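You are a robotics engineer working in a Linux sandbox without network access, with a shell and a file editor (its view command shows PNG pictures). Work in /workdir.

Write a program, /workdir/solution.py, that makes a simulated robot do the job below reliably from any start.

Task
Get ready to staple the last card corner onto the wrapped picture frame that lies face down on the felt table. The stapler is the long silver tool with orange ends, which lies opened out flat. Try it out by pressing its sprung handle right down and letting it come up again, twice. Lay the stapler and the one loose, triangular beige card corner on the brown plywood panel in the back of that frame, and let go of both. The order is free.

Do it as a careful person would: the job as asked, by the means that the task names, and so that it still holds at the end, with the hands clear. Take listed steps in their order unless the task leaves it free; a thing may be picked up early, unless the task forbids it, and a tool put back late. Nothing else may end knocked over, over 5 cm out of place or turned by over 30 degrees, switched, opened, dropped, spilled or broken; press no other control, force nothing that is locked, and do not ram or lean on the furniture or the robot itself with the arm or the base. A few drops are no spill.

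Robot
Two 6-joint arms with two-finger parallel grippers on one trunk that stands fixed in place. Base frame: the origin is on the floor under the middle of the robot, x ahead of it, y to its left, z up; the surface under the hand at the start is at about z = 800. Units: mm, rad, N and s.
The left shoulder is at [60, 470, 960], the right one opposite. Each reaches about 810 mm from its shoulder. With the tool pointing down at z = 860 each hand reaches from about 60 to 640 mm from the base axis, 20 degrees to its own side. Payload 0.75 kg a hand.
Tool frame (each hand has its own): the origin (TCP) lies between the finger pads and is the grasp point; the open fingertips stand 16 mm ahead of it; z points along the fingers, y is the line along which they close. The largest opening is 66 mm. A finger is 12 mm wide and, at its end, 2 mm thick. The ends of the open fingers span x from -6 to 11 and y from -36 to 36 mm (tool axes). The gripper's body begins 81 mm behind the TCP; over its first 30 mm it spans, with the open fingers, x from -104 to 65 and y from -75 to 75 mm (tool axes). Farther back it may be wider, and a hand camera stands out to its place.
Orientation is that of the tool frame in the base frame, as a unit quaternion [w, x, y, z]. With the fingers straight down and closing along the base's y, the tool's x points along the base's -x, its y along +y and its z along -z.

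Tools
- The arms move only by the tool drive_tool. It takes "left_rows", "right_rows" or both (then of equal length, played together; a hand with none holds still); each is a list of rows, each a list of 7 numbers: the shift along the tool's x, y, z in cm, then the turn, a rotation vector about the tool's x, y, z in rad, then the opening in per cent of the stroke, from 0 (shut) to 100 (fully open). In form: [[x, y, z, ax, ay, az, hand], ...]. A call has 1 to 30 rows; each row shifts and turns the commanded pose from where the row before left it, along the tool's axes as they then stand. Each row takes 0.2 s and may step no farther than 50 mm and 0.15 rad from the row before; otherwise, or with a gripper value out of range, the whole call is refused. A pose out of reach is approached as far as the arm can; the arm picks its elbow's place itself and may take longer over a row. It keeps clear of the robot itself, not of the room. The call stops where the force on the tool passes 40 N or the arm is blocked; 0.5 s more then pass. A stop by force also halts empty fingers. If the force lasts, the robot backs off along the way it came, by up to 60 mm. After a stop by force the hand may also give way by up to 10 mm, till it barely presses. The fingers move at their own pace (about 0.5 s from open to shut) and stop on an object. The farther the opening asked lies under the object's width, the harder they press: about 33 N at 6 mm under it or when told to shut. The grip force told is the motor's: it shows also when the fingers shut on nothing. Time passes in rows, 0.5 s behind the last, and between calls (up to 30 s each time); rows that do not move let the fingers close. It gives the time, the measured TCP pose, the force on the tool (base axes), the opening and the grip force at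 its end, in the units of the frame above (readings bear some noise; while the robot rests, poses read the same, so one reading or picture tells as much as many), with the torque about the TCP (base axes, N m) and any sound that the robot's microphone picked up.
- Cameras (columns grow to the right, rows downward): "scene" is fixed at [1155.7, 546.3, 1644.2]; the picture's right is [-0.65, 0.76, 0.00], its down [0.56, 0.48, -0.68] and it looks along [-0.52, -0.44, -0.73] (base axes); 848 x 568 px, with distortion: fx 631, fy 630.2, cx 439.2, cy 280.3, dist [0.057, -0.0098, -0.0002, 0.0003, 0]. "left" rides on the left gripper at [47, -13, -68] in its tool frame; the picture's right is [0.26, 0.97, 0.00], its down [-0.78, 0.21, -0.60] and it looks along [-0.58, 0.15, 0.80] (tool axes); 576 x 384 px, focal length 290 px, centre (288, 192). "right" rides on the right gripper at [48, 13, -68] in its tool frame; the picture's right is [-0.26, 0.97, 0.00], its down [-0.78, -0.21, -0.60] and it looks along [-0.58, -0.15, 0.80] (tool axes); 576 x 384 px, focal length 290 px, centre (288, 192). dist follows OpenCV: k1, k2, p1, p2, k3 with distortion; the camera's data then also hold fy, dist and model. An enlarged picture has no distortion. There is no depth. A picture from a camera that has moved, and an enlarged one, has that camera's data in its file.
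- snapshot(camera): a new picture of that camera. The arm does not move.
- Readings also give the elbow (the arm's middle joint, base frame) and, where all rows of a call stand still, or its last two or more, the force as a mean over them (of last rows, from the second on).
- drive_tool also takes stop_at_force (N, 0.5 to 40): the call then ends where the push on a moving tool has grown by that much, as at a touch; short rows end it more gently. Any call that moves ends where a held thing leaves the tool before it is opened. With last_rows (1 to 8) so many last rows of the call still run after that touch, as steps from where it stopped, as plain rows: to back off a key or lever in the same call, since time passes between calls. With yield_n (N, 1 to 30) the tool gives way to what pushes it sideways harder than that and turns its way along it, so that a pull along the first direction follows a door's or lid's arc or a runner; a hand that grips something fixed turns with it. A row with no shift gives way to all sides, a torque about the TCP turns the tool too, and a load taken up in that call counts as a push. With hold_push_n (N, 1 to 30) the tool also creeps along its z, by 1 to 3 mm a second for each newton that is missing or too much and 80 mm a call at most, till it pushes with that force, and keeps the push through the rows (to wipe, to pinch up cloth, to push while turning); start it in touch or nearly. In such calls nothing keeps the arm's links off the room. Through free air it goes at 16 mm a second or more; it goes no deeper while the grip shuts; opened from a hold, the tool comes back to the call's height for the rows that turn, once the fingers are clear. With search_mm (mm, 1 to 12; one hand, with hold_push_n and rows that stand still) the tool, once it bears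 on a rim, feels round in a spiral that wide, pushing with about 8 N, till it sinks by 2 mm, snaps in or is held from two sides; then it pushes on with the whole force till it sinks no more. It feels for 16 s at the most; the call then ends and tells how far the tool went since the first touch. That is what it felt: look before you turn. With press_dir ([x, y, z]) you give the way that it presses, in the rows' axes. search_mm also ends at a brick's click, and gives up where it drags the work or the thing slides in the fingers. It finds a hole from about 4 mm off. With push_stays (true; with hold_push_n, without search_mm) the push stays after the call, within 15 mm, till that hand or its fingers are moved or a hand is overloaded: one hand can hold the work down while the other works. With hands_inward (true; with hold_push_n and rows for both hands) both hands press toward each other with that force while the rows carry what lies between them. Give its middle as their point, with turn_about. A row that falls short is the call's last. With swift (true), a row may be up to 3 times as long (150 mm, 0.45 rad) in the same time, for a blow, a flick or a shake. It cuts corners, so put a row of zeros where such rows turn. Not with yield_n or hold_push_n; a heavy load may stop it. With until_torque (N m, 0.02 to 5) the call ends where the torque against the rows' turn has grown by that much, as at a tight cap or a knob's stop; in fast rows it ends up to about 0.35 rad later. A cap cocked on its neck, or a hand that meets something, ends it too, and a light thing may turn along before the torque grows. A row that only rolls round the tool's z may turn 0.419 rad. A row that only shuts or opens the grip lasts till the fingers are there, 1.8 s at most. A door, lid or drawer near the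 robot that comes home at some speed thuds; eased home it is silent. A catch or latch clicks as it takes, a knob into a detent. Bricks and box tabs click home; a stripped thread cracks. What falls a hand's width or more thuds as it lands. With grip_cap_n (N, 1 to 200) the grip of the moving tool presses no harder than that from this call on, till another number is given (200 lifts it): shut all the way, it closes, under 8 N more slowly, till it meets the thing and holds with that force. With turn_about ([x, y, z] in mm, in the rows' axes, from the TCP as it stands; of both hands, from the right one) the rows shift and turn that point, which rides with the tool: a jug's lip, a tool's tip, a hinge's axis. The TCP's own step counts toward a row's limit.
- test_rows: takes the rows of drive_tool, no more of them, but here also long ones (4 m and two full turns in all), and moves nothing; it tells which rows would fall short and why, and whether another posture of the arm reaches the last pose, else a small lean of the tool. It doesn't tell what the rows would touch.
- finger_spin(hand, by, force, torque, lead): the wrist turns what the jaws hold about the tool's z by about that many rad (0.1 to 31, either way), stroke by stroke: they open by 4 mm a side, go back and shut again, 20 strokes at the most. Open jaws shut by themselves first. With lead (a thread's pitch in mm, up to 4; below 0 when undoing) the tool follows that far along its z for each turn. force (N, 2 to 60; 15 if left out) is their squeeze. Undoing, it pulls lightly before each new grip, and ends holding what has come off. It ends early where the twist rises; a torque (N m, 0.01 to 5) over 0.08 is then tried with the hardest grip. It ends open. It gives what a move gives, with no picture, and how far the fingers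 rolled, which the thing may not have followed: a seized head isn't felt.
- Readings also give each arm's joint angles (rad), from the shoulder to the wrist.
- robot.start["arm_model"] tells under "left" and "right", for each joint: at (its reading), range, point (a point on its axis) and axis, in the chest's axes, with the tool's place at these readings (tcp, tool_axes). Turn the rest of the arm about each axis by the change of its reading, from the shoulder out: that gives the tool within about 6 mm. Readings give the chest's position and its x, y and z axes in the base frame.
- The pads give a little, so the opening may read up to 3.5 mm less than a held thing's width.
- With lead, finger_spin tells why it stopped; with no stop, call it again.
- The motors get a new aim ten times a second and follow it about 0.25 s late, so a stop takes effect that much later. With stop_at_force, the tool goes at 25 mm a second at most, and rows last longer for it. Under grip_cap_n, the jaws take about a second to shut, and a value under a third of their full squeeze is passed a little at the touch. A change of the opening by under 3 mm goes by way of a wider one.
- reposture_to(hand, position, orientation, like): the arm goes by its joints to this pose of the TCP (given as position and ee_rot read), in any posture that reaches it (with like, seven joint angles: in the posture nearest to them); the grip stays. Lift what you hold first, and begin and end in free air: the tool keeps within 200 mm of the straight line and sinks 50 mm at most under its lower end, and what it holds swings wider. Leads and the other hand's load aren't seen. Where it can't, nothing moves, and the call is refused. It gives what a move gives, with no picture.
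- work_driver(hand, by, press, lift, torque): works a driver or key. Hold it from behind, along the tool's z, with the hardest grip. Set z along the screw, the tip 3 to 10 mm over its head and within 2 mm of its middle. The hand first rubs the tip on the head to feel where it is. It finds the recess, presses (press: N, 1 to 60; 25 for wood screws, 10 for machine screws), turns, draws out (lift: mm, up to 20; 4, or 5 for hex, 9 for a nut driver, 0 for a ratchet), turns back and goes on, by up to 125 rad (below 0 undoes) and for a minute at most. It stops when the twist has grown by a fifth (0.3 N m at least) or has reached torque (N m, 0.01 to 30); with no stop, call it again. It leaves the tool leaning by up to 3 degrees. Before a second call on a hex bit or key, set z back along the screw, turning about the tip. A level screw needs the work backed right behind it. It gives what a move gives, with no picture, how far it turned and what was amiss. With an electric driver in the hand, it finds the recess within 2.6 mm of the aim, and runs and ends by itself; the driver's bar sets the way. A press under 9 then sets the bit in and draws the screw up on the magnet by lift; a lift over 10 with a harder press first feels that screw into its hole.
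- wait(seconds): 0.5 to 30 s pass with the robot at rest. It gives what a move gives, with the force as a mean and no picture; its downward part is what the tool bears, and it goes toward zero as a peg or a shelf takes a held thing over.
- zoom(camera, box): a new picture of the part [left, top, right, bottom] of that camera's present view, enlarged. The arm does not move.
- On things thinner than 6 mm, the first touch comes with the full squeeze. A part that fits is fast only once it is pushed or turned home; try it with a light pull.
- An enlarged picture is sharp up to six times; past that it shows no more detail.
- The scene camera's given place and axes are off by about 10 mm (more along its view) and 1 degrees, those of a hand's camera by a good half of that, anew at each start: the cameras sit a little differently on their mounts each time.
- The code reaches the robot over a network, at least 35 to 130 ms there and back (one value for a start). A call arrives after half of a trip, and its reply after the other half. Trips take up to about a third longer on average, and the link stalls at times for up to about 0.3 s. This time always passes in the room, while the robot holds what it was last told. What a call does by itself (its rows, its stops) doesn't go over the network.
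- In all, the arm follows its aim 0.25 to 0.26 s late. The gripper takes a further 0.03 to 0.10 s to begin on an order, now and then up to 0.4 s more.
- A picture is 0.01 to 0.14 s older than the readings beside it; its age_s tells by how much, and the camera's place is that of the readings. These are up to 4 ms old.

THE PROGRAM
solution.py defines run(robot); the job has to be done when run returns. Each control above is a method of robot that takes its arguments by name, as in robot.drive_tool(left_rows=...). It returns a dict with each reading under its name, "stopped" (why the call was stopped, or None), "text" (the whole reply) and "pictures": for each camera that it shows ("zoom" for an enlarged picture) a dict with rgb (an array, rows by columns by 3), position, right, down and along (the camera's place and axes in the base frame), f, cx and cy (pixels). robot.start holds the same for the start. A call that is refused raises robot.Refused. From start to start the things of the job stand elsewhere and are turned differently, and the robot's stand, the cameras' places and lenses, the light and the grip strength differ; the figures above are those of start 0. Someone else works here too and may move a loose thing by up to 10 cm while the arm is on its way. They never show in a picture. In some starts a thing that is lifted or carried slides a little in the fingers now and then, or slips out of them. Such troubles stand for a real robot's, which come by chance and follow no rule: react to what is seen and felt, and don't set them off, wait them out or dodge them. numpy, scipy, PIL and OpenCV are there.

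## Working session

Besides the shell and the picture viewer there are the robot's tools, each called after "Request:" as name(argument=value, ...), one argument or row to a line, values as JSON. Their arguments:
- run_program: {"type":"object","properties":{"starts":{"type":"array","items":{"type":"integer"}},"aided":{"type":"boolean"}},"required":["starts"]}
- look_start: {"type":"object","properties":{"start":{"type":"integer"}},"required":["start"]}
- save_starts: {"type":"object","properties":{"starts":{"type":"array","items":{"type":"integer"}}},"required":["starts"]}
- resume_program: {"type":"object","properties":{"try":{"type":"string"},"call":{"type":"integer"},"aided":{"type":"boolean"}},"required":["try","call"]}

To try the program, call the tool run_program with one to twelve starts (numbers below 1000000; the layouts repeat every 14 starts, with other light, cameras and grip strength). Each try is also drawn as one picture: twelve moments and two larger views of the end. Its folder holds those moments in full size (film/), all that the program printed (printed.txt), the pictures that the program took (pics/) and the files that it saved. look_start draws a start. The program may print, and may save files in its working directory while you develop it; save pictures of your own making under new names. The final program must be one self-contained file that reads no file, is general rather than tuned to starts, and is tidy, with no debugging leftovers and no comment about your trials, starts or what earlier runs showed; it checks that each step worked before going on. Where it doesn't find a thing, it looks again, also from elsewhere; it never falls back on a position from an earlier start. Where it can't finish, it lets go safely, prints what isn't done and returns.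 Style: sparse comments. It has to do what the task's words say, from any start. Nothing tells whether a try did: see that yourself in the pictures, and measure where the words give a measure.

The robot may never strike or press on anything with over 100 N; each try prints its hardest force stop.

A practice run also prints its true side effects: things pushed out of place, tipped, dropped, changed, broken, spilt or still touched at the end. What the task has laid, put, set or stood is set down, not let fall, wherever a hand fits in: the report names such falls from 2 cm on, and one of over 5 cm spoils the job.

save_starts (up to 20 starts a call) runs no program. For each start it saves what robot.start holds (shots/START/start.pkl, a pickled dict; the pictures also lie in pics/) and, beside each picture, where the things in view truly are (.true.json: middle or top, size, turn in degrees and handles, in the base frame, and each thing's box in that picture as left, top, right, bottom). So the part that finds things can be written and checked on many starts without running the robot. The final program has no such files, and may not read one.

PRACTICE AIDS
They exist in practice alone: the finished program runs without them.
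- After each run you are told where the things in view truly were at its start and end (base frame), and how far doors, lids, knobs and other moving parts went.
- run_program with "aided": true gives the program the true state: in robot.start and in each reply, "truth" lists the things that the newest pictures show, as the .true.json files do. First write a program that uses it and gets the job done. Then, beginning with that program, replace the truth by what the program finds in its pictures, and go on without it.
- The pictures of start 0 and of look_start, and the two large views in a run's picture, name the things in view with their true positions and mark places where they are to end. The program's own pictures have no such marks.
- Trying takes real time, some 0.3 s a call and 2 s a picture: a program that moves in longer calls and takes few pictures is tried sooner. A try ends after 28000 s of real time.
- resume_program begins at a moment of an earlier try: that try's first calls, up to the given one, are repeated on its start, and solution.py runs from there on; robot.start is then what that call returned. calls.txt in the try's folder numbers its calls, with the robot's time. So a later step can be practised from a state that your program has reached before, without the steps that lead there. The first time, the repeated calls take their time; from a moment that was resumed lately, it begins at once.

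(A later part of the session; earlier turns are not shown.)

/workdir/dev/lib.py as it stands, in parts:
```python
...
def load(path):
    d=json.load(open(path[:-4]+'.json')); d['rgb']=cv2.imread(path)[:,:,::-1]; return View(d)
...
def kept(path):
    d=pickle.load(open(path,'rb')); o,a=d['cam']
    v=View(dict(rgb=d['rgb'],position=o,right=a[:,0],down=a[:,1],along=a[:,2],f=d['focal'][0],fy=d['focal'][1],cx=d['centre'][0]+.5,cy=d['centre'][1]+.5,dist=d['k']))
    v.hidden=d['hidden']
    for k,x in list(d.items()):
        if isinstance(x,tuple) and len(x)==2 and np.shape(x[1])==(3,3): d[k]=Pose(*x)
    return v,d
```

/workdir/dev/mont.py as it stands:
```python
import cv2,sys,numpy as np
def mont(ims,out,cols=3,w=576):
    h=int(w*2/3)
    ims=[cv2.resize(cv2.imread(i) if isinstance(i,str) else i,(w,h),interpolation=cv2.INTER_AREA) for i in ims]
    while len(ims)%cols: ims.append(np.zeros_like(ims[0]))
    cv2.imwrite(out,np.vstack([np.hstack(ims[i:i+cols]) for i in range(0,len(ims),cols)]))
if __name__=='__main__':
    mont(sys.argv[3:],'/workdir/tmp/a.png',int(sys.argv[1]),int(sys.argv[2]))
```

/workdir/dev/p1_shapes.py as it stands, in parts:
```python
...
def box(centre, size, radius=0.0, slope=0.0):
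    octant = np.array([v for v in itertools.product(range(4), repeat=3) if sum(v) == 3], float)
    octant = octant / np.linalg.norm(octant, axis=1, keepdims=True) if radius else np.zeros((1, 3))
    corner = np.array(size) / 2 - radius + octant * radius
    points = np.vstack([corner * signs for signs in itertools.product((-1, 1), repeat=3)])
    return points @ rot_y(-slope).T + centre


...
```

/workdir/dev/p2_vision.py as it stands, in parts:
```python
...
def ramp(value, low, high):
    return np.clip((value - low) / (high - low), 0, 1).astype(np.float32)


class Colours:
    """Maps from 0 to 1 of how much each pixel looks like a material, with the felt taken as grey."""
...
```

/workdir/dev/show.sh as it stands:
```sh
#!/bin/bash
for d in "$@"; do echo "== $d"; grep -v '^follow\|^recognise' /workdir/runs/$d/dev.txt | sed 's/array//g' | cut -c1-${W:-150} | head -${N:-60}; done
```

Request:
run_program(
  starts=[14,15,16,17,18,20,22,23,24,25,27],
  aided=true,
)

```text
start 14: the program ran to its end; ended at 270 s after 322 calls; force stops 0; side effects: none; picture: runs/011_start14/film.png
truly, at the start (base frame, mm): stapler handle middle [402.0, -29.0, 822.0], turned to -0.0 degrees (shut 0.0, open 8.0); stapler middle [420.0, -23.0, 805.0], turned -163.0 degrees; frame back top [860.0, 285.0, 821.0], turned -73.0 degrees; card corner middle [358.0, 145.0, 813.0], turned 39.0 degrees; stapler base middle [511.0, 4.0, 802.0], turned to 0.0 degrees (shut 170.0, open 0.0); cardboard strip middle [549.0, -165.0, 801.0], turned -90.0 degrees; screwdriver shaft middle [578.0, 190.0, 811.0], turned 3.0 degrees; screwdriver middle [579.0, 136.0, 812.0], turned 3.0 degrees; picture hanger middle [580.0, -299.0, 807.0], turned 30.0 degrees; hanging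 cord middle [522.0, -367.0, 802.0]; picture hanger middle [591.0, -357.0, 807.0], turned -15.0 degrees; cardboard strip middle [720.0, -93.0, 801.0], turned -90.0 degrees
truly, at the end (base frame, mm): stapler handle middle [402.0, -29.0, 822.0], turned to -0.0 degrees (shut 0.0, open 8.0); stapler middle [420.0, -23.0, 805.0], turned -163.0 degrees; frame back top [860.0, 285.0, 821.0], turned -73.0 degrees; card corner middle [358.0, 145.0, 813.0], turned 39.0 degrees; hanging cord middle [522.0, -367.0, 802.0]; screwdriver shaft middle [578.0, 190.0, 811.0], turned 3.0 degrees; screwdriver middle [579.0, 136.0, 812.0], turned 3.0 degrees; wood screw middle [596.0, -448.0, 806.0], turned 25.0 degrees; wood screw middle [602.0, -427.0, 806.0], turned -50.0 degrees; screw tin middle [608.0, -442.0, 807.0], turned -90.0 degrees; wood screw middle [613.0, -430.0, 806.0], turned 102.0 degrees; stapler base middle [511.0, 4.0, 802.0], turned to 0.0 degrees (shut 170.0, open 0.0); cardboard strip middle [549.0, -165.0, 801.0], turned -90.0 degrees
truly, parts that move: stapler handle turns from 0 (shut) to 8 (open) degrees: -0 at the start, -0 to -0 on the way, -0 at the end; stapler base turns from 170 (shut) to 0 (open) degrees: 0 at the start, 0 to 0 on the way, 0 at the end

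start 15: the program ran to its end; ended at 264 s after 268 calls; force stops 0; side effects: none; picture: runs/011_start15/film.png
truly, at the start (base frame, mm): stapler handle middle [374.0, 139.0, 822.0], turned to -0.0 degrees (shut 0.0, open 8.0); stapler middle [391.0, 148.0, 805.0], turned -154.0 degrees; frame back top [860.0, 285.0, 821.0], turned -73.0 degrees; card corner middle [327.0, -37.0, 813.0], turned 121.0 degrees; stapler base middle [477.0, 190.0, 802.0], turned to 0.0 degrees (shut 170.0, open 0.0); screwdriver shaft middle [578.0, 191.0, 811.0], turned 3.0 degrees; screwdriver middle [579.0, 136.0, 812.0], turned 3.0 degrees; cardboard strip middle [549.0, -165.0, 801.0], turned -90.0 degrees
truly, at the end (base frame, mm): stapler handle middle [708.0, 328.0, 843.0], turned to -0.0 degrees (shut 0.0, open 8.0); stapler middle [726.0, 332.0, 826.0], turned -168.0 degrees; frame back top [860.0, 285.0, 821.0], turned -73.0 degrees; card corner middle [724.0, 252.0, 835.0], turned -158.0 degrees; screwdriver shaft middle [578.0, 191.0, 811.0], turned 3.0 degrees; screwdriver middle [579.0, 136.0, 812.0], turned 3.0 degrees; stapler base middle [819.0, 351.0, 823.0], turned to -0.0 degrees (shut 170.0, open 0.0); hanging cord middle [522.0, -367.0, 802.0]; wrapped picture frame middle [860.0, 285.0, 813.0], turned -73.0 degrees; wood screw middle [596.0, -448.0, 806.0], turned 25.0 degrees; screw tin middle [608.0, -442.0, 807.0], turned -90.0 degrees; picture hanger middle [591.0, -357.0, 807.0], turned -15.0 degrees; wood screw middle [613.0, -430.0, 806.0], turned 102.0 degrees; wood screw middle [620.0, -460.0, 806.0], turned -179.0 degrees; picture hanger middle [580.0, -299.0, 807.0], turned 30.0 degrees; cardboard strip middle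 [549.0, -165.0, 801.0], turned -90.0 degrees
truly, parts that move: stapler handle turns from 0 (shut) to 8 (open) degrees: -0 at the start, -0 to 8 on the way, -0 at the end; stapler base turns from 170 (shut) to 0 (open) degrees: 0 at the start, 0 to 0.2 on the way, -0 at the end

start 16: the program ran to its end; ended at 171 s after 167 calls; force stops 0; side effects: none; picture: runs/011_start16/film.png
truly, at the start (base frame, mm): stapler handle middle [446.0, 52.0, 822.0], turned to -0.0 degrees (shut 0.0, open 8.0); stapler middle [447.0, 71.0, 805.0], turned -93.0 degrees; frame back top [860.0, 285.0, 821.0], turned -73.0 degrees; card corner middle [380.0, 96.0, 813.0], turned 172.0 degrees; stapler base middle [452.0, 166.0, 802.0], turned to 0.0 degrees (shut 170.0, open 0.0); cardboard strip middle [549.0, -165.0, 801.0], turned -90.0 degrees; screwdriver shaft middle [578.0, 191.0, 811.0], turned 3.0 degrees; screwdriver middle [579.0, 136.0, 812.0], turned 3.0 degrees
truly, at the end (base frame, mm): stapler handle middle [720.0, 340.0, 843.0], turned to -0.0 degrees (shut 0.0, open 8.0); stapler middle [738.0, 346.0, 826.0], turned -163.0 degrees; frame back top [860.0, 285.0, 821.0], turned -73.0 degrees; card corner middle [732.0, 261.0, 835.0], turned -148.0 degrees; screwdriver shaft middle [578.0, 191.0, 811.0], turned 3.0 degrees; screwdriver middle [579.0, 136.0, 812.0], turned 3.0 degrees; stapler base middle [829.0, 373.0, 823.0], turned to -0.0 degrees (shut 170.0, open 0.0); hanging cord middle [522.0, -367.0, 802.0]; wrapped picture frame middle [860.0, 285.0, 813.0], turned -73.0 degrees; wood screw middle [602.0, -427.0, 806.0], turned -50.0 degrees; screw tin middle [608.0, -442.0, 807.0], turned -90.0 degrees; picture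 hanger middle [591.0, -357.0, 807.0], turned -15.0 degrees; wood screw middle [613.0, -430.0, 806.0], turned 102.0 degrees; picture hanger middle [580.0, -299.0, 807.0], turned 30.0 degrees; cardboard strip middle [549.0, -165.0, 801.0], turned -90.0 degrees
truly, parts that move: stapler handle turns from 0 (shut) to 8 (open) degrees: -0 at the start, -0 to 8 on the way, -0 at the end; stapler base turns from 170 (shut) to 0 (open) degrees: 0 at the start, 0 to 0.6 on the way, -0 at the end

start 17: the program ran to its end; ended at 164 s after 174 calls; force stops 0; side effects: none; picture: runs/011_start17/film.png
truly, at the start (base frame, mm): stapler handle middle [408.0, 92.0, 822.0], turned to -0.0 degrees (shut 0.0, open 8.0); stapler middle [422.0, 80.0, 805.0], turned 137.0 degrees; frame back top [860.0, 285.0, 821.0], turned -73.0 degrees; card corner middle [312.0, 29.0, 813.0], turned 170.0 degrees; stapler base middle [491.0, 14.0, 802.0], turned to 0.0 degrees (shut 170.0, open 0.0); screwdriver shaft middle [578.0, 190.0, 811.0], turned 3.0 degrees; cardboard strip middle [549.0, -165.0, 801.0], turned -90.0 degrees; screwdriver middle [579.0, 136.0, 812.0], turned 3.0 degrees; picture hanger middle [580.0, -299.0, 807.0], turned 30.0 degrees; hanging cord middle [522.0, -367.0, 802.0]; cardboard strip middle [720.0, -93.0, 801.0], turned -90.0 degrees
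truly, at the end (base frame, mm): stapler handle middle [711.0, 328.0, 843.0], turned to -0.0 degrees (shut 0.0, open 8.0); stapler middle [730.0, 326.0, 826.0], turned 177.0 degrees; frame back top [860.0, 285.0, 821.0], turned -73.0 degrees; card corner middle [732.0, 245.0, 835.0], turned -152.0 degrees; screwdriver shaft middle [578.0, 190.0, 811.0], turned 3.0 degrees; screwdriver middle [579.0, 136.0, 812.0], turned 3.0 degrees; stapler base middle [825.0, 321.0, 823.0], turned to -0.0 degrees (shut 170.0, open 0.0); hanging cord middle [522.0, -367.0, 802.0]; wrapped picture frame middle [860.0, 285.0, 813.0], turned -73.0 degrees; wood screw middle [596.0, -448.0, 806.0], turned 25.0 degrees; wood screw middle [602.0, -427.0, 806.0], turned -50.0 degrees; screw tin middle [608.0, -442.0, 807.0], turned -90.0 degrees; picture hanger middle [591.0, -357.0, 807.0], turned -15.0 degrees; wood screw middle [613.0, -430.0, 806.0], turned 102.0 degrees; wood screw middle [620.0, -460.0, 806.0], turned -179.0 degrees; cardboard strip middle [549.0, -165.0, 801.0], turned -90.0 degrees
truly, parts that move: stapler handle turns from 0 (shut) to 8 (open) degrees: -0 at the start, -0 to 8 on the way, -0 at the end; stapler base turns from 170 (shut) to 0 (open) degrees: 0 at the start, 0 to 0.3 on the way, -0 at the end

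start 18: the program ran to its end; ended at 201 s after 207 calls; force stops 0; side effects: none; picture: runs/011_start18/film.png
truly, at the start (base frame, mm): stapler handle middle [401.0, -45.0, 822.0], turned to -0.0 degrees (shut 0.0, open 8.0); stapler middle [419.0, -41.0, 805.0], turned -168.0 degrees; frame back top [860.0, 285.0, 821.0], turned -73.0 degrees; card corner middle [267.0, -26.0, 813.0], turned -177.0 degrees; stapler base middle [512.0, -22.0, 802.0], turned to 0.0 degrees (shut 170.0, open 0.0); cardboard strip middle [549.0, -165.0, 801.0], turned -90.0 degrees; screwdriver shaft middle [578.0, 191.0, 811.0], turned 3.0 degrees; screwdriver middle [579.0, 136.0, 812.0], turned 3.0 degrees; picture hanger middle [580.0, -299.0, 807.0], turned 30.0 degrees; hanging cord middle [522.0, -367.0, 802.0]; cardboard strip middle [720.0, -93.0, 801.0], turned -90.0 degrees
truly, at the end (base frame, mm): stapler handle middle [713.0, 337.0, 843.0], turned to -0.0 degrees (shut 0.0, open 8.0); stapler middle [731.0, 343.0, 826.0], turned -163.0 degrees; frame back top [860.0, 285.0, 821.0], turned -73.0 degrees; card corner middle [739.0, 261.0, 835.0], turned -147.0 degrees; screwdriver shaft middle [578.0, 191.0, 811.0], turned 3.0 degrees; screwdriver middle [579.0, 136.0, 812.0], turned 3.0 degrees; stapler base middle [822.0, 371.0, 823.0], turned to -0.0 degrees (shut 170.0, open 0.0); hanging cord middle [522.0, -367.0, 802.0]; wrapped picture frame middle [860.0, 285.0, 813.0], turned -73.0 degrees; wood screw middle [596.0, -448.0, 806.0], turned 25.0 degrees; wood screw middle [602.0, -427.0, 806.0], turned -50.0 degrees; screw tin middle [608.0, -442.0, 807.0], turned -90.0 degrees; wood screw middle [613.0, -430.0, 806.0],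 turned 102.0 degrees; picture hanger middle [580.0, -299.0, 807.0], turned 30.0 degrees; cardboard strip middle [549.0, -165.0, 801.0], turned -90.0 degrees
truly, parts that move: stapler handle turns from 0 (shut) to 8 (open) degrees: -0 at the start, -0 to 8 on the way, -0 at the end; stapler base turns from 170 (shut) to 0 (open) degrees: 0 at the start, 0 to 0.3 on the way, -0 at the end

start 20: the program ran to its end; ended at 223 s after 213 calls; force stops 0; side effects: none; picture: runs/011_start20/film.png
truly, at the start (base frame, mm): stapler handle middle [503.0, -52.0, 822.0], turned to -0.0 degrees (shut 0.0, open 8.0); stapler middle [486.0, -44.0, 805.0], turned -26.0 degrees; frame back top [860.0, 285.0, 821.0], turned -73.0 degrees; card corner middle [269.0, 199.0, 813.0], turned 1.0 degrees; screwdriver shaft middle [578.0, 191.0, 811.0], turned 3.0 degrees; screwdriver middle [579.0, 136.0, 812.0], turned 3.0 degrees; stapler base middle [400.0, -2.0, 802.0], turned to 0.0 degrees (shut 170.0, open 0.0); hanging cord middle [522.0, -367.0, 802.0]
truly, at the end (base frame, mm): stapler handle middle [712.0, 342.0, 843.0], turned to -0.0 degrees (shut 0.0, open 8.0); stapler middle [729.0, 347.0, 826.0], turned -162.0 degrees; frame back top [860.0, 285.0, 821.0], turned -73.0 degrees; card corner middle [735.0, 263.0, 835.0], turned 12.0 degrees; screwdriver shaft middle [578.0, 191.0, 811.0], turned 3.0 degrees; screwdriver middle [579.0, 136.0, 812.0], turned 3.0 degrees; stapler base middle [820.0, 377.0, 823.0], turned to -0.0 degrees (shut 170.0, open 0.0); hanging cord middle [522.0, -367.0, 802.0]; wrapped picture frame middle [860.0, 285.0, 813.0], turned -73.0 degrees; screw tin middle [608.0, -442.0, 807.0], turned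 -90.0 degrees; picture hanger middle [591.0, -357.0, 807.0], turned -15.0 degrees; wood screw middle [613.0, -430.0, 806.0], turned 102.0 degrees; picture hanger middle [580.0, -299.0, 807.0], turned 30.0 degrees; cardboard strip middle [549.0, -165.0, 801.0], turned -90.0 degrees
truly, parts that move: stapler handle turns from 0 (shut) to 8 (open) degrees: -0 at the start, -0 to 8 on the way, -0 at the end; stapler base turns from 170 (shut) to 0 (open) degrees: 0 at the start, 0 to 0.3 on the way, -0 at the end

start 22: the program ran to its end; ended at 196 s after 202 calls; force stops 0; side effects: none; picture: runs/011_start22/film.png
truly, at the start (base frame, mm): stapler handle middle [436.0, 73.0, 822.0], turned to -0.0 degrees (shut 0.0, open 8.0); stapler middle [445.0, 90.0, 805.0], turned -116.0 degrees; frame back top [860.0, 285.0, 821.0], turned -73.0 degrees; card corner middle [353.0, -35.0, 813.0], turned -120.0 degrees; stapler base middle [487.0, 176.0, 802.0], turned to 0.0 degrees (shut 170.0, open 0.0); cardboard strip middle [549.0, -165.0, 801.0], turned -90.0 degrees; screwdriver shaft middle [578.0, 191.0, 811.0], turned 3.0 degrees; screwdriver middle [579.0, 136.0, 812.0], turned 3.0 degrees; picture hanger middle [580.0, -299.0, 807.0], turned 30.0 degrees; hanging cord middle [522.0, -367.0, 802.0]; picture hanger middle [591.0, -357.0, 807.0], turned -15.0 degrees; cardboard strip middle [720.0, -93.0, 801.0], turned -90.0 degrees
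truly, at the end (base frame, mm): stapler handle middle [714.0, 333.0, 843.0], turned to -0.0 degrees (shut 0.0, open 8.0); stapler middle [731.0, 338.0, 826.0], turned -162.0 degrees; frame back top [860.0, 285.0, 821.0], turned -73.0 degrees; card corner middle [738.0, 251.0, 835.0], turned -152.0 degrees; screwdriver shaft middle [578.0, 191.0, 811.0], turned 3.0 degrees; screwdriver middle [579.0, 136.0, 812.0], turned 3.0 degrees; stapler base middle [822.0, 368.0, 823.0], turned to -0.0 degrees (shut 170.0, open 0.0); hanging cord middle [522.0, -367.0, 802.0]; wrapped picture frame middle [860.0, 285.0, 813.0], turned -73.0 degrees; wood screw middle [596.0, -448.0, 806.0], turned 25.0 degrees; wood screw middle [602.0, -427.0, 806.0], turned -50.0 degrees; screw tin middle [608.0, -442.0, 807.0], turned -90.0 degrees; picture hanger middle [591.0, -357.0, 807.0], turned -15.0 degrees; wood screw middle [613.0, -430.0, 806.0], turned 102.0 degrees; wood screw middle [620.0, -460.0, 806.0], turned -179.0 degrees; picture hanger middle [580.0, -299.0, 807.0], turned 30.0 degrees
truly, parts that move: stapler handle turns from 0 (shut) to 8 (open) degrees: -0 at the start, -0 to 8 on the way, -0 at the end; stapler base turns from 170 (shut) to 0 (open) degrees: 0 at the start, 0 to 0.2 on the way, -0 at the end

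start 23: the program ran to its end; ended at 183 s after 175 calls; force stops 0; side effects: none; picture: runs/011_start23/film.png
truly, at the start (base frame, mm): stapler handle middle [454.0, 118.0, 822.0], turned to -0.0 degrees (shut 0.0, open 8.0); stapler middle [445.0, 102.0, 805.0], turned 61.0 degrees; frame back top [860.0, 285.0, 821.0], turned -73.0 degrees; card corner middle [320.0, 47.0, 813.0], turned 45.0 degrees; stapler base middle [398.0, 19.0, 802.0], turned to 0.0 degrees (shut 170.0, open 0.0); cardboard strip middle [549.0, -165.0, 801.0], turned -90.0 degrees; screwdriver shaft middle [578.0, 191.0, 811.0], turned 3.0 degrees; screwdriver middle [579.0, 136.0, 812.0], turned 3.0 degrees
truly, at the end (base frame, mm): stapler handle middle [454.0, 118.0, 822.0], turned to -0.0 degrees (shut 0.0, open 8.0); stapler middle [445.0, 102.0, 805.0], turned 61.0 degrees; frame back top [860.0, 285.0, 821.0], turned -73.0 degrees; card corner middle [320.0, 47.0, 813.0], turned 45.0 degrees; hanging cord middle [522.0, -367.0, 802.0]; screwdriver shaft middle [578.0, 191.0, 811.0], turned 3.0 degrees; screwdriver middle [579.0, 136.0, 812.0], turned 3.0 degrees; wood screw middle [596.0, -448.0, 806.0], turned 25.0 degrees; wood screw middle [602.0, -427.0, 806.0], turned -50.0 degrees; screw tin middle [608.0, -442.0, 807.0], turned -90.0 degrees; picture hanger middle [591.0, -357.0, 807.0], turned -15.0 degrees; wood screw middle [613.0, -430.0, 806.0], turned 102.0 degrees; wood screw middle [620.0, -460.0, 806.0], turned -179.0 degrees; picture hanger middle [580.0, -299.0, 807.0], turned 30.0 degrees; stapler base middle [398.0, 19.0, 802.0], turned to 0.0 degrees (shut 170.0, open 0.0); cardboard strip middle [549.0, -165.0, 801.0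], turned -90.0 degrees
truly, parts that move: stapler handle turns from 0 (shut) to 8 (open) degrees: -0 at the start, -0 to -0 on the way, -0 at the end; stapler base turns from 170 (shut) to 0 (open) degrees: 0 at the start, 0 to 0 on the way, 0 at the end

start 24: the program ran to its end; ended at 242 s after 245 calls; force stops 0; side effects: stapler was let fall 3 cm into its place; picture: runs/011_start24/film.png
truly, at the start (base frame, mm): stapler handle middle [493.0, -6.0, 822.0], turned to -0.0 degrees (shut 0.0, open 8.0); stapler middle [484.0, 11.0, 805.0], turned -63.0 degrees; frame back top [860.0, 285.0, 821.0], turned -73.0 degrees; card corner middle [337.0, 63.0, 813.0], turned 115.0 degrees; stapler base middle [442.0, 96.0, 802.0], turned to 0.0 degrees (shut 170.0, open 0.0); screwdriver shaft middle [578.0, 190.0, 811.0], turned 3.0 degrees; cardboard strip middle [549.0, -165.0, 801.0], turned -90.0 degrees; screwdriver middle [579.0, 136.0, 812.0], turned 3.0 degrees; picture hanger middle [580.0, -299.0, 807.0], turned 30.0 degrees; hanging cord middle [522.0, -367.0, 802.0]; picture hanger middle [591.0, -357.0, 807.0], turned -15.0 degrees; cardboard strip middle [720.0, -93.0, 801.0], turned -90.0 degrees
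truly, at the end (base frame, mm): stapler handle middle [491.0, 84.0, 826.0], turned to -0.0 degrees (shut 0.0, open 8.0); stapler middle [470.0, 77.0, 813.0], turned 18.0 degrees; frame back top [860.0, 285.0, 821.0], turned -73.0 degrees; card corner middle [337.0, 63.0, 813.0], turned 116.0 degrees; hanging cord middle [522.0, -367.0, 802.0]; screwdriver shaft middle [578.0, 190.0, 811.0], turned 3.0 degrees; screwdriver middle [579.0, 136.0, 812.0], turned 3.0 degrees; wood screw middle [596.0, -448.0, 806.0], turned 25.0 degrees; wood screw middle [602.0, -427.0, 806.0], turned -50.0 degrees; screw tin middle [608.0, -442.0, 807.0], turned -90.0 degrees; stapler base middle [380.0, 48.0, 827.0], turned to 0.0 degrees (shut 170.0, open 0.0); picture hanger middle [591.0, -357.0, 807.0], turned -15.0 degrees; wood screw middle [613.0, -430.0, 806.0], turned 102.0 degrees; picture hanger middle [580.0, -299.0, 807.0], turned 30.0 degrees; cardboard strip middle [549.0, -165.0, 801.0], turned -90.0 degrees
truly, parts that move: stapler handle turns from 0 (shut) to 8 (open) degrees: -0 at the start, -0 to 8 on the way, -0 at the end; stapler base turns from 170 (shut) to 0 (open) degrees: 0 at the start, 0 to 0.2 on the way, 0 at the end

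start 25: the program ran to its end; ended at 215 s after 203 calls; force stops 0; side effects: none; picture: runs/011_start25/film.png
truly, at the start (base frame, mm): stapler handle middle [421.0, 235.0, 822.0], turned to -0.0 degrees (shut 0.0, open 8.0); stapler middle [409.0, 221.0, 805.0], turned 49.0 degrees; frame back top [860.0, 285.0, 821.0], turned -73.0 degrees; card corner middle [372.0, -12.0, 813.0], turned -53.0 degrees; stapler base middle [346.0, 149.0, 802.0], turned to 0.0 degrees (shut 170.0, open 0.0); cardboard strip middle [549.0, -165.0, 801.0], turned -90.0 degrees; screwdriver shaft middle [578.0, 190.0, 811.0], turned 3.0 degrees; screwdriver middle [579.0, 136.0, 812.0], turned 3.0 degrees; picture hanger middle [580.0, -299.0, 807.0], turned 30.0 degrees; cardboard strip middle [720.0, -93.0, 801.0], turned -90.0 degrees; hanging cord middle [522.0, -367.0, 802.0]; picture hanger middle [591.0, -357.0, 807.0], turned -15.0 degrees
truly, at the end (base frame, mm): stapler handle middle [710.0, 336.0, 843.0], turned to -0.0 degrees (shut 0.0, open 8.0); stapler middle [728.0, 341.0, 826.0], turned -163.0 degrees; frame back top [860.0, 285.0, 821.0], turned -73.0 degrees; card corner middle [735.0, 259.0, 835.0], turned 11.0 degrees; screwdriver shaft middle [578.0, 190.0, 811.0], turned 3.0 degrees; screwdriver middle [579.0, 136.0, 812.0], turned 3.0 degrees; stapler base middle [819.0, 370.0, 823.0], turned to -0.0 degrees (shut 170.0, open 0.0); hanging cord middle [522.0, -367.0, 802.0]; wrapped picture frame middle [860.0, 285.0, 813.0], turned -73.0 degrees; wood screw middle [596.0, -448.0, 806.0], turned 25.0 degrees; wood screw middle [602.0, -427.0, 806.0], turned -50.0 degrees; screw tin middle [608.0, -442.0, 807.0],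 turned -90.0 degrees; wood screw middle [613.0, -430.0, 806.0], turned 102.0 degrees; picture hanger middle [591.0, -357.0, 807.0], turned -15.0 degrees; picture hanger middle [580.0, -299.0, 807.0], turned 30.0 degrees; cardboard strip middle [549.0, -165.0, 801.0], turned -90.0 degrees
truly, parts that move: stapler handle turns from 0 (shut) to 8 (open) degrees: -0 at the start, -0 to 8 on the way, -0 at the end; stapler base turns from 170 (shut) to 0 (open) degrees: 0 at the start, 0 to 0.3 on the way, -0 at the end

start 27: the program ran to its end; ended at 133 s after 136 calls; force stops 0; side effects: none; picture: runs/011_start27/film.png
truly, at the start (base frame, mm): stapler handle middle [347.0, 115.0, 822.0], turned to -0.0 degrees (shut 0.0, open 8.0); stapler middle [365.0, 114.0, 805.0], turned 176.0 degrees; frame back top [860.0, 285.0, 821.0], turned -73.0 degrees; card corner middle [402.0, 40.0, 813.0], turned 53.0 degrees; screwdriver shaft middle [578.0, 191.0, 811.0], turned 3.0 degrees; stapler base middle [460.0, 107.0, 802.0], turned to 0.0 degrees (shut 170.0, open 0.0); screwdriver middle [579.0, 136.0, 812.0], turned 3.0 degrees; cardboard strip middle [549.0, -165.0, 801.0], turned -90.0 degrees
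truly, at the end (base frame, mm): stapler handle middle [710.0, 341.0, 843.0], turned to -0.0 degrees (shut 0.0, open 8.0); stapler middle [728.0, 346.0, 826.0], turned -162.0 degrees; frame back top [860.0, 285.0, 821.0], turned -73.0 degrees; card corner middle [737.0, 272.0, 835.0], turned 12.0 degrees; screwdriver shaft middle [578.0, 191.0, 811.0], turned 3.0 degrees; screwdriver middle [579.0, 136.0, 812.0], turned 3.0 degrees; stapler base middle [819.0, 375.0, 823.0], turned to -0.0 degrees (shut 170.0, open 0.0); hanging cord middle [522.0, -367.0, 802.0]; wrapped picture frame middle [860.0, 285.0, 813.0], turned -73.0 degrees; wood screw middle [596.0, -448.0, 806.0], turned 25.0 degrees; wood screw middle [602.0, -427.0, 806.0], turned -50.0 degrees; screw tin middle [608.0, -442.0, 807.0], turned -90.0 degrees; picture hanger middle [591.0, -357.0, 807.0], turned -15.0 degrees; wood screw middle [613.0, -430.0, 806.0], turned 102.0 degrees; picture hanger middle [580.0, -299.0, 807.0], turned 30.0 degrees; cardboard strip middle [549.0, -165.0, 801.0], turned -90.0 degrees
truly, parts that move: stapler handle turns from 0 (shut) to 8 (open) degrees: -0 at the start, -0 to 8 on the way, -0 at the end; stapler base turns from 170 (shut) to 0 (open) degrees: 0 at the start, 0 to 0.7 on the way, -0 at the end
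```

```bash
cd /workdir; for s in 14 23; do echo == $s; grep -v '^follow' runs/011_start$s/dev.txt | sed 's/array//g' | cut -c1-170 | head -14; done; echo == 24;  grep -v '^follow\|^recog' runs/011_start24/dev.txt | sed 's/array//g' | cut -c1-150 | sed -n 18,38p; grep -c CHEAT runs/011*/dev.txt | tr '\n' ' '
```

```text
== 14
scene panel 0.91 0.98 [845.6 295.6 822.7] 15.43
calib 0.95 [ 2.2 5.1 -4.6]
panel 0.98 0.84 [857.1 295.4 819.6] 15.69
panel found [858.7 276.7 821.7] 15.49 [-5.5 -2.7 0.1]
panel 1.0 0.73 [856.2 277.1 827.1] 15.58
panel again [856.4 276.8 827.7] 15.58
recognise card corner [(([341.2, 166.2, 809.4]), 174, 0.96, 1.0), (([202.6, 127.6, 799.1]), 89, 0.56, 0.59)]
recognise stapler [(([434.7, 7.4, 804.4]), -165, 0.79, 1.0)]
recognise stapler [(([459.3, -14. , 799.5]), -166, 0.8, 1.0)]
inspect left stapler [459.9 -13.4 799.9] -165.86
recognise stapler []
recognise stapler [(([434.7, 7.4, 804.4]), -165, 0.8, 1.0)]
recognise stapler [(([459.1, -13.7, 799. ]), -166, 0.82, 1.0)]
inspect left stapler [459.8 -13.1 799.4] -165.68
== 23
scene panel 0.85 0.83 [857.2 268.4 819. ] 16.21
calib 0.95 [-7.9 -2.3 -2.5]
panel 0.98 0.88 [857.6 268. 819.7] 12.67
panel found [858.4 281.4 822.7] 16.21 [-0.5 -1.1 -3.6]
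panel 0.97 0.76 [855.8 281.7 824.2] 16.27
panel again [856.3 281.1 825.4] 16.27
recognise card corner []
recognise card corner [(([ 574.2, -150.7, 800.1]), -179, 0.39, 1.0)]
recognise card corner [(([ 578.3, -150.6, 799.6]), -179, 0.38, 1.0), (([ 562.7, -159.2, 799.3]), 136, 0.33, 1.0)]
recognise card corner [(([319.4, 53.5, 800. ]), 179, 0.97, 1.0), (([330.5, 25.3, 801.3]), 44, 0.64, 1.0), (([ 532.4, -137.4, 800.3]), -167, 0.38, 1.0)]
recognise stapler [(([442.5, 63.1, 797. ]), 61, 0.71, 1.0)]
recognise stapler []
recognise stapler []
recognise stapler [(([442.5, 63.1, 797. ]), 61, 0.71, 1.0)]
== 24
confirm stapler 0.8 0.5 [5.8 0.2 1. ] 8.09
down [-0.6 -0.6 -1.1] [-2.4 2.4 -1. ]
gripped stapler 15.2 [-0.1 0. -1.1]
TRUE lifted [489.7 9.2 859.7] 15.2 stapler [469. 43. 837.] -63.0 tilt 1 base 0.2
text ['stopped in row 25 (left hand): the held thing left the tool; the commanded pose is now the measured one']
TROUBLE the left arm was stopped: stopped in row 25 (left hand): the held thing left the tool; the commanded pose is now the measured one
TRUE stapler [434. 66. 815.] 18.0 tilt 10 base 0.0
TRUE card corner [334.2 64. 800. ] -109.0 tilt 0
TROUBLE the stapler is nowhere to be seen
TRUE stapler [434. 66. 815.] 18.0 tilt 10 base 0.0
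TRUE card corner [334.2 64. 800. ] -109.0 tilt 0
TROUBLE the stapler is nowhere to be seen
TRUE stapler [434. 66. 815.] 18.0 tilt 10 base 0.0
TRUE card corner [334.2 64. 800. ] -109.0 tilt 0
TROUBLE the stapler is nowhere to be seen
TRUE stapler [434. 66. 815.] 18.0 tilt 10 base 0.0
TRUE card corner [334.2 64. 800. ] -109.0 tilt 0
TROUBLE the stapler is nowhere to be seen
TRUE stapler [434. 66. 815.] 18.0 tilt 10 base 0.0
TRUE card corner [334.2 64. 800. ] -109.0 tilt 0
TROUBLE the stapler is nowhere to be seen
runs/011_start14/dev.txt:0 runs/011_start15/dev.txt:6 runs/011_start16/dev.txt:2 runs/011_start17/dev.txt:0 runs/011_start18/dev.txt:0 runs/011_start20/dev.txt:0 runs/011_start22/dev.txt:0 runs/011_start23/dev.txt:0 runs/011_start24/dev.txt:0 runs/011_start25/dev.txt:0 runs/011_start27/dev.txt:0 
```

View /workdir/runs/011_start24/film.png

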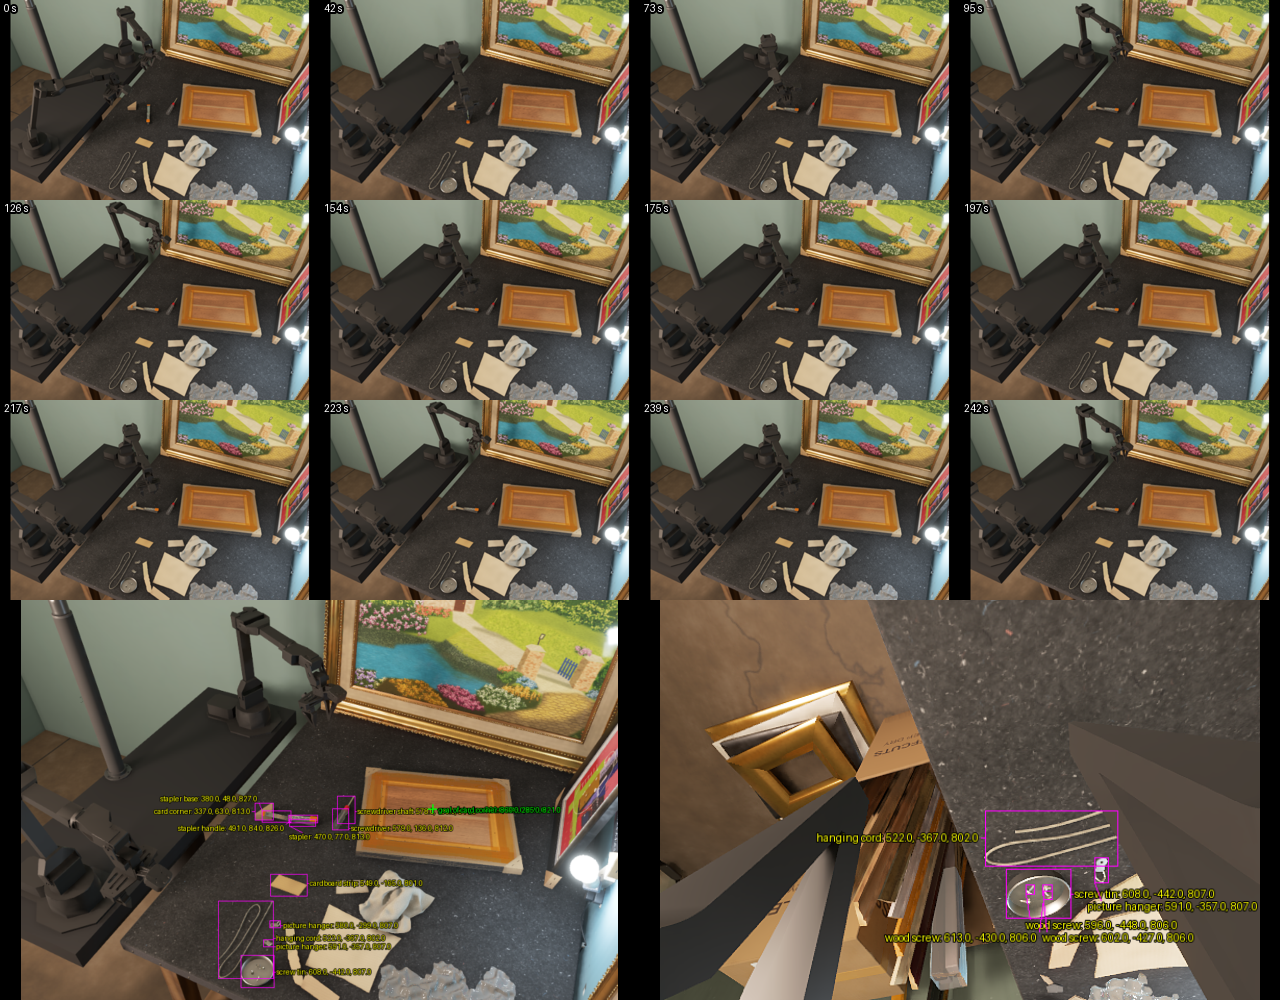

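```bash
cd /workdir && cat > dev/t11.py <<'EOF'
from lib import *
ims=[]
for s in (15,16,17,18,20,22):
    f=sorted(glob.glob(f'/workdir/runs/011_start{s}/v*_laid.pkl'))[-1]
    v,d=kept(f); ims.append(d['rgb'][:,:,::-1])
for s in (15,17,25):
    f=sorted(glob.glob(f'/workdir/runs/011_start{s}/v*_carried.pkl'))
    for g in f[-2:]:
        v,d=kept(g); ims.append(d['rgb'][:,:,::-1])
mont(ims,'/workdir/tmp/a.png',3,520)
EOF
cd dev && python3 t11.py
```

```text
(no output)
```

View /workdir/tmp/a.png

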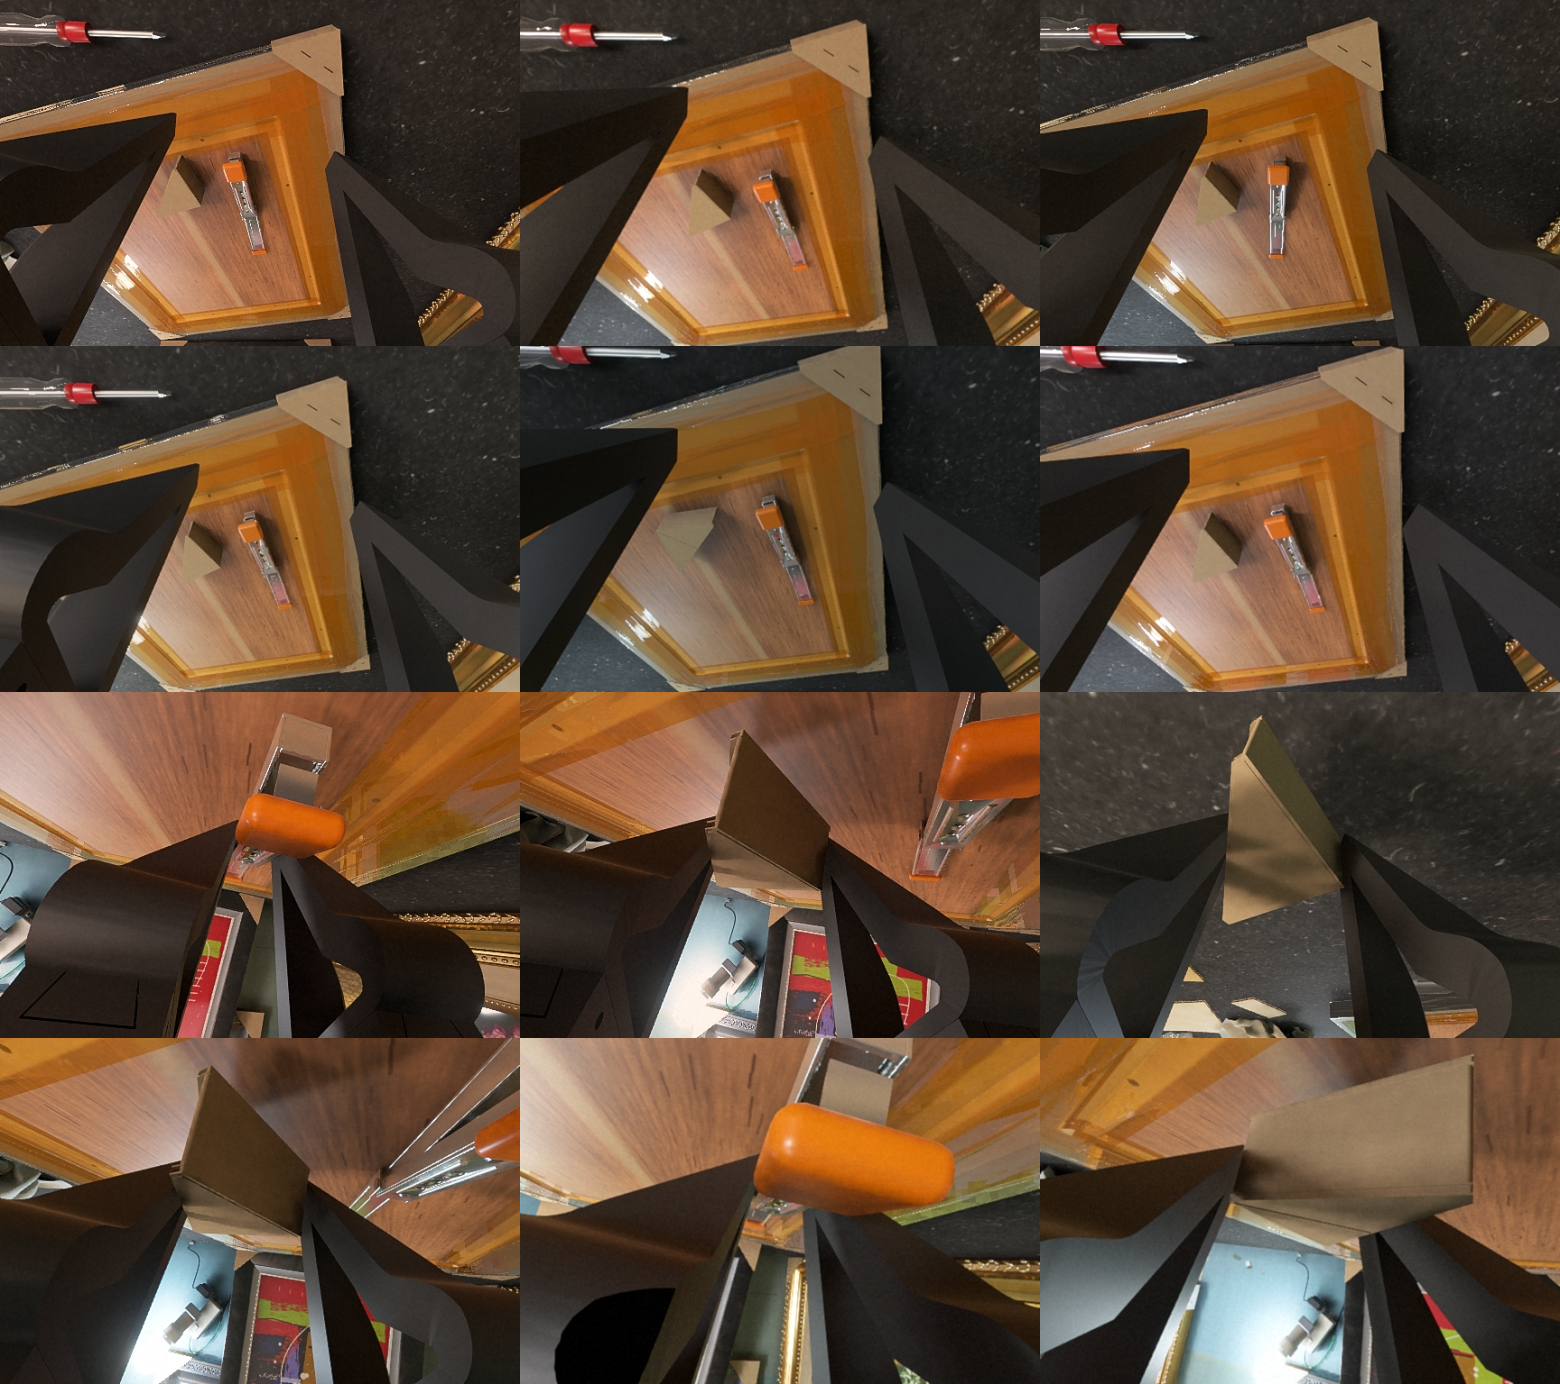

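```bash
cd /workdir && cat > dev/t11.py <<'EOF'
from lib import *
ims=[]
def row(v,box=None):
    c=Colours(v)
    g=lambda a,lo,hi: cv2.applyColorMap((ramp(a,lo,hi)*255).astype(np.uint8),cv2.COLORMAP_TURBO)
    r=[v.rgb[:,:,::-1].astype(np.uint8),g(c.red,-.1,.9),g(c.yellow,-.1,1.4)]
    if box: r=[x[box[1]:box[3],box[0]:box[2]] for x in r]
    return r
for s in (15,20):
    f=sorted(glob.glob(f'/workdir/runs/011_start{s}/v*_laid.pkl'))[-1]
    ims+=row(kept(f)[0],(130,120,430,320))
fs=sorted(glob.glob(f'/workdir/runs/011_start14/v*_inspect.pkl'))
ims+=row(kept(fs[1])[0])
ims+=row(load(sorted(glob.glob('/workdir/runs/011_start23/pics/*zoom.png'))[1]))
ims+=row(kept(sorted(glob.glob(f'/workdir/runs/011_start24/v*_inspect.pkl'))[-1])[0])
mont(ims,'/workdir/tmp/a.png',3,450)
EOF
cd dev && python3 t11.py; ls ../runs/011_start23/pics/*.png | head -20 | xargs -n1 basename | tr '\n' ' '
```

```text
000_left.png 000_right.png 000_scene.png 003_scene.png 006_left.png 007_left.png 009_left.png 012_scene.png 013_zoom.png 014_zoom.png 015_zoom.png 018_left.png 020_scene.png 021_zoom.png 023_left.png 026_left.png 028_scene.png 029_zoom.png 031_left.png 034_left.png 
```

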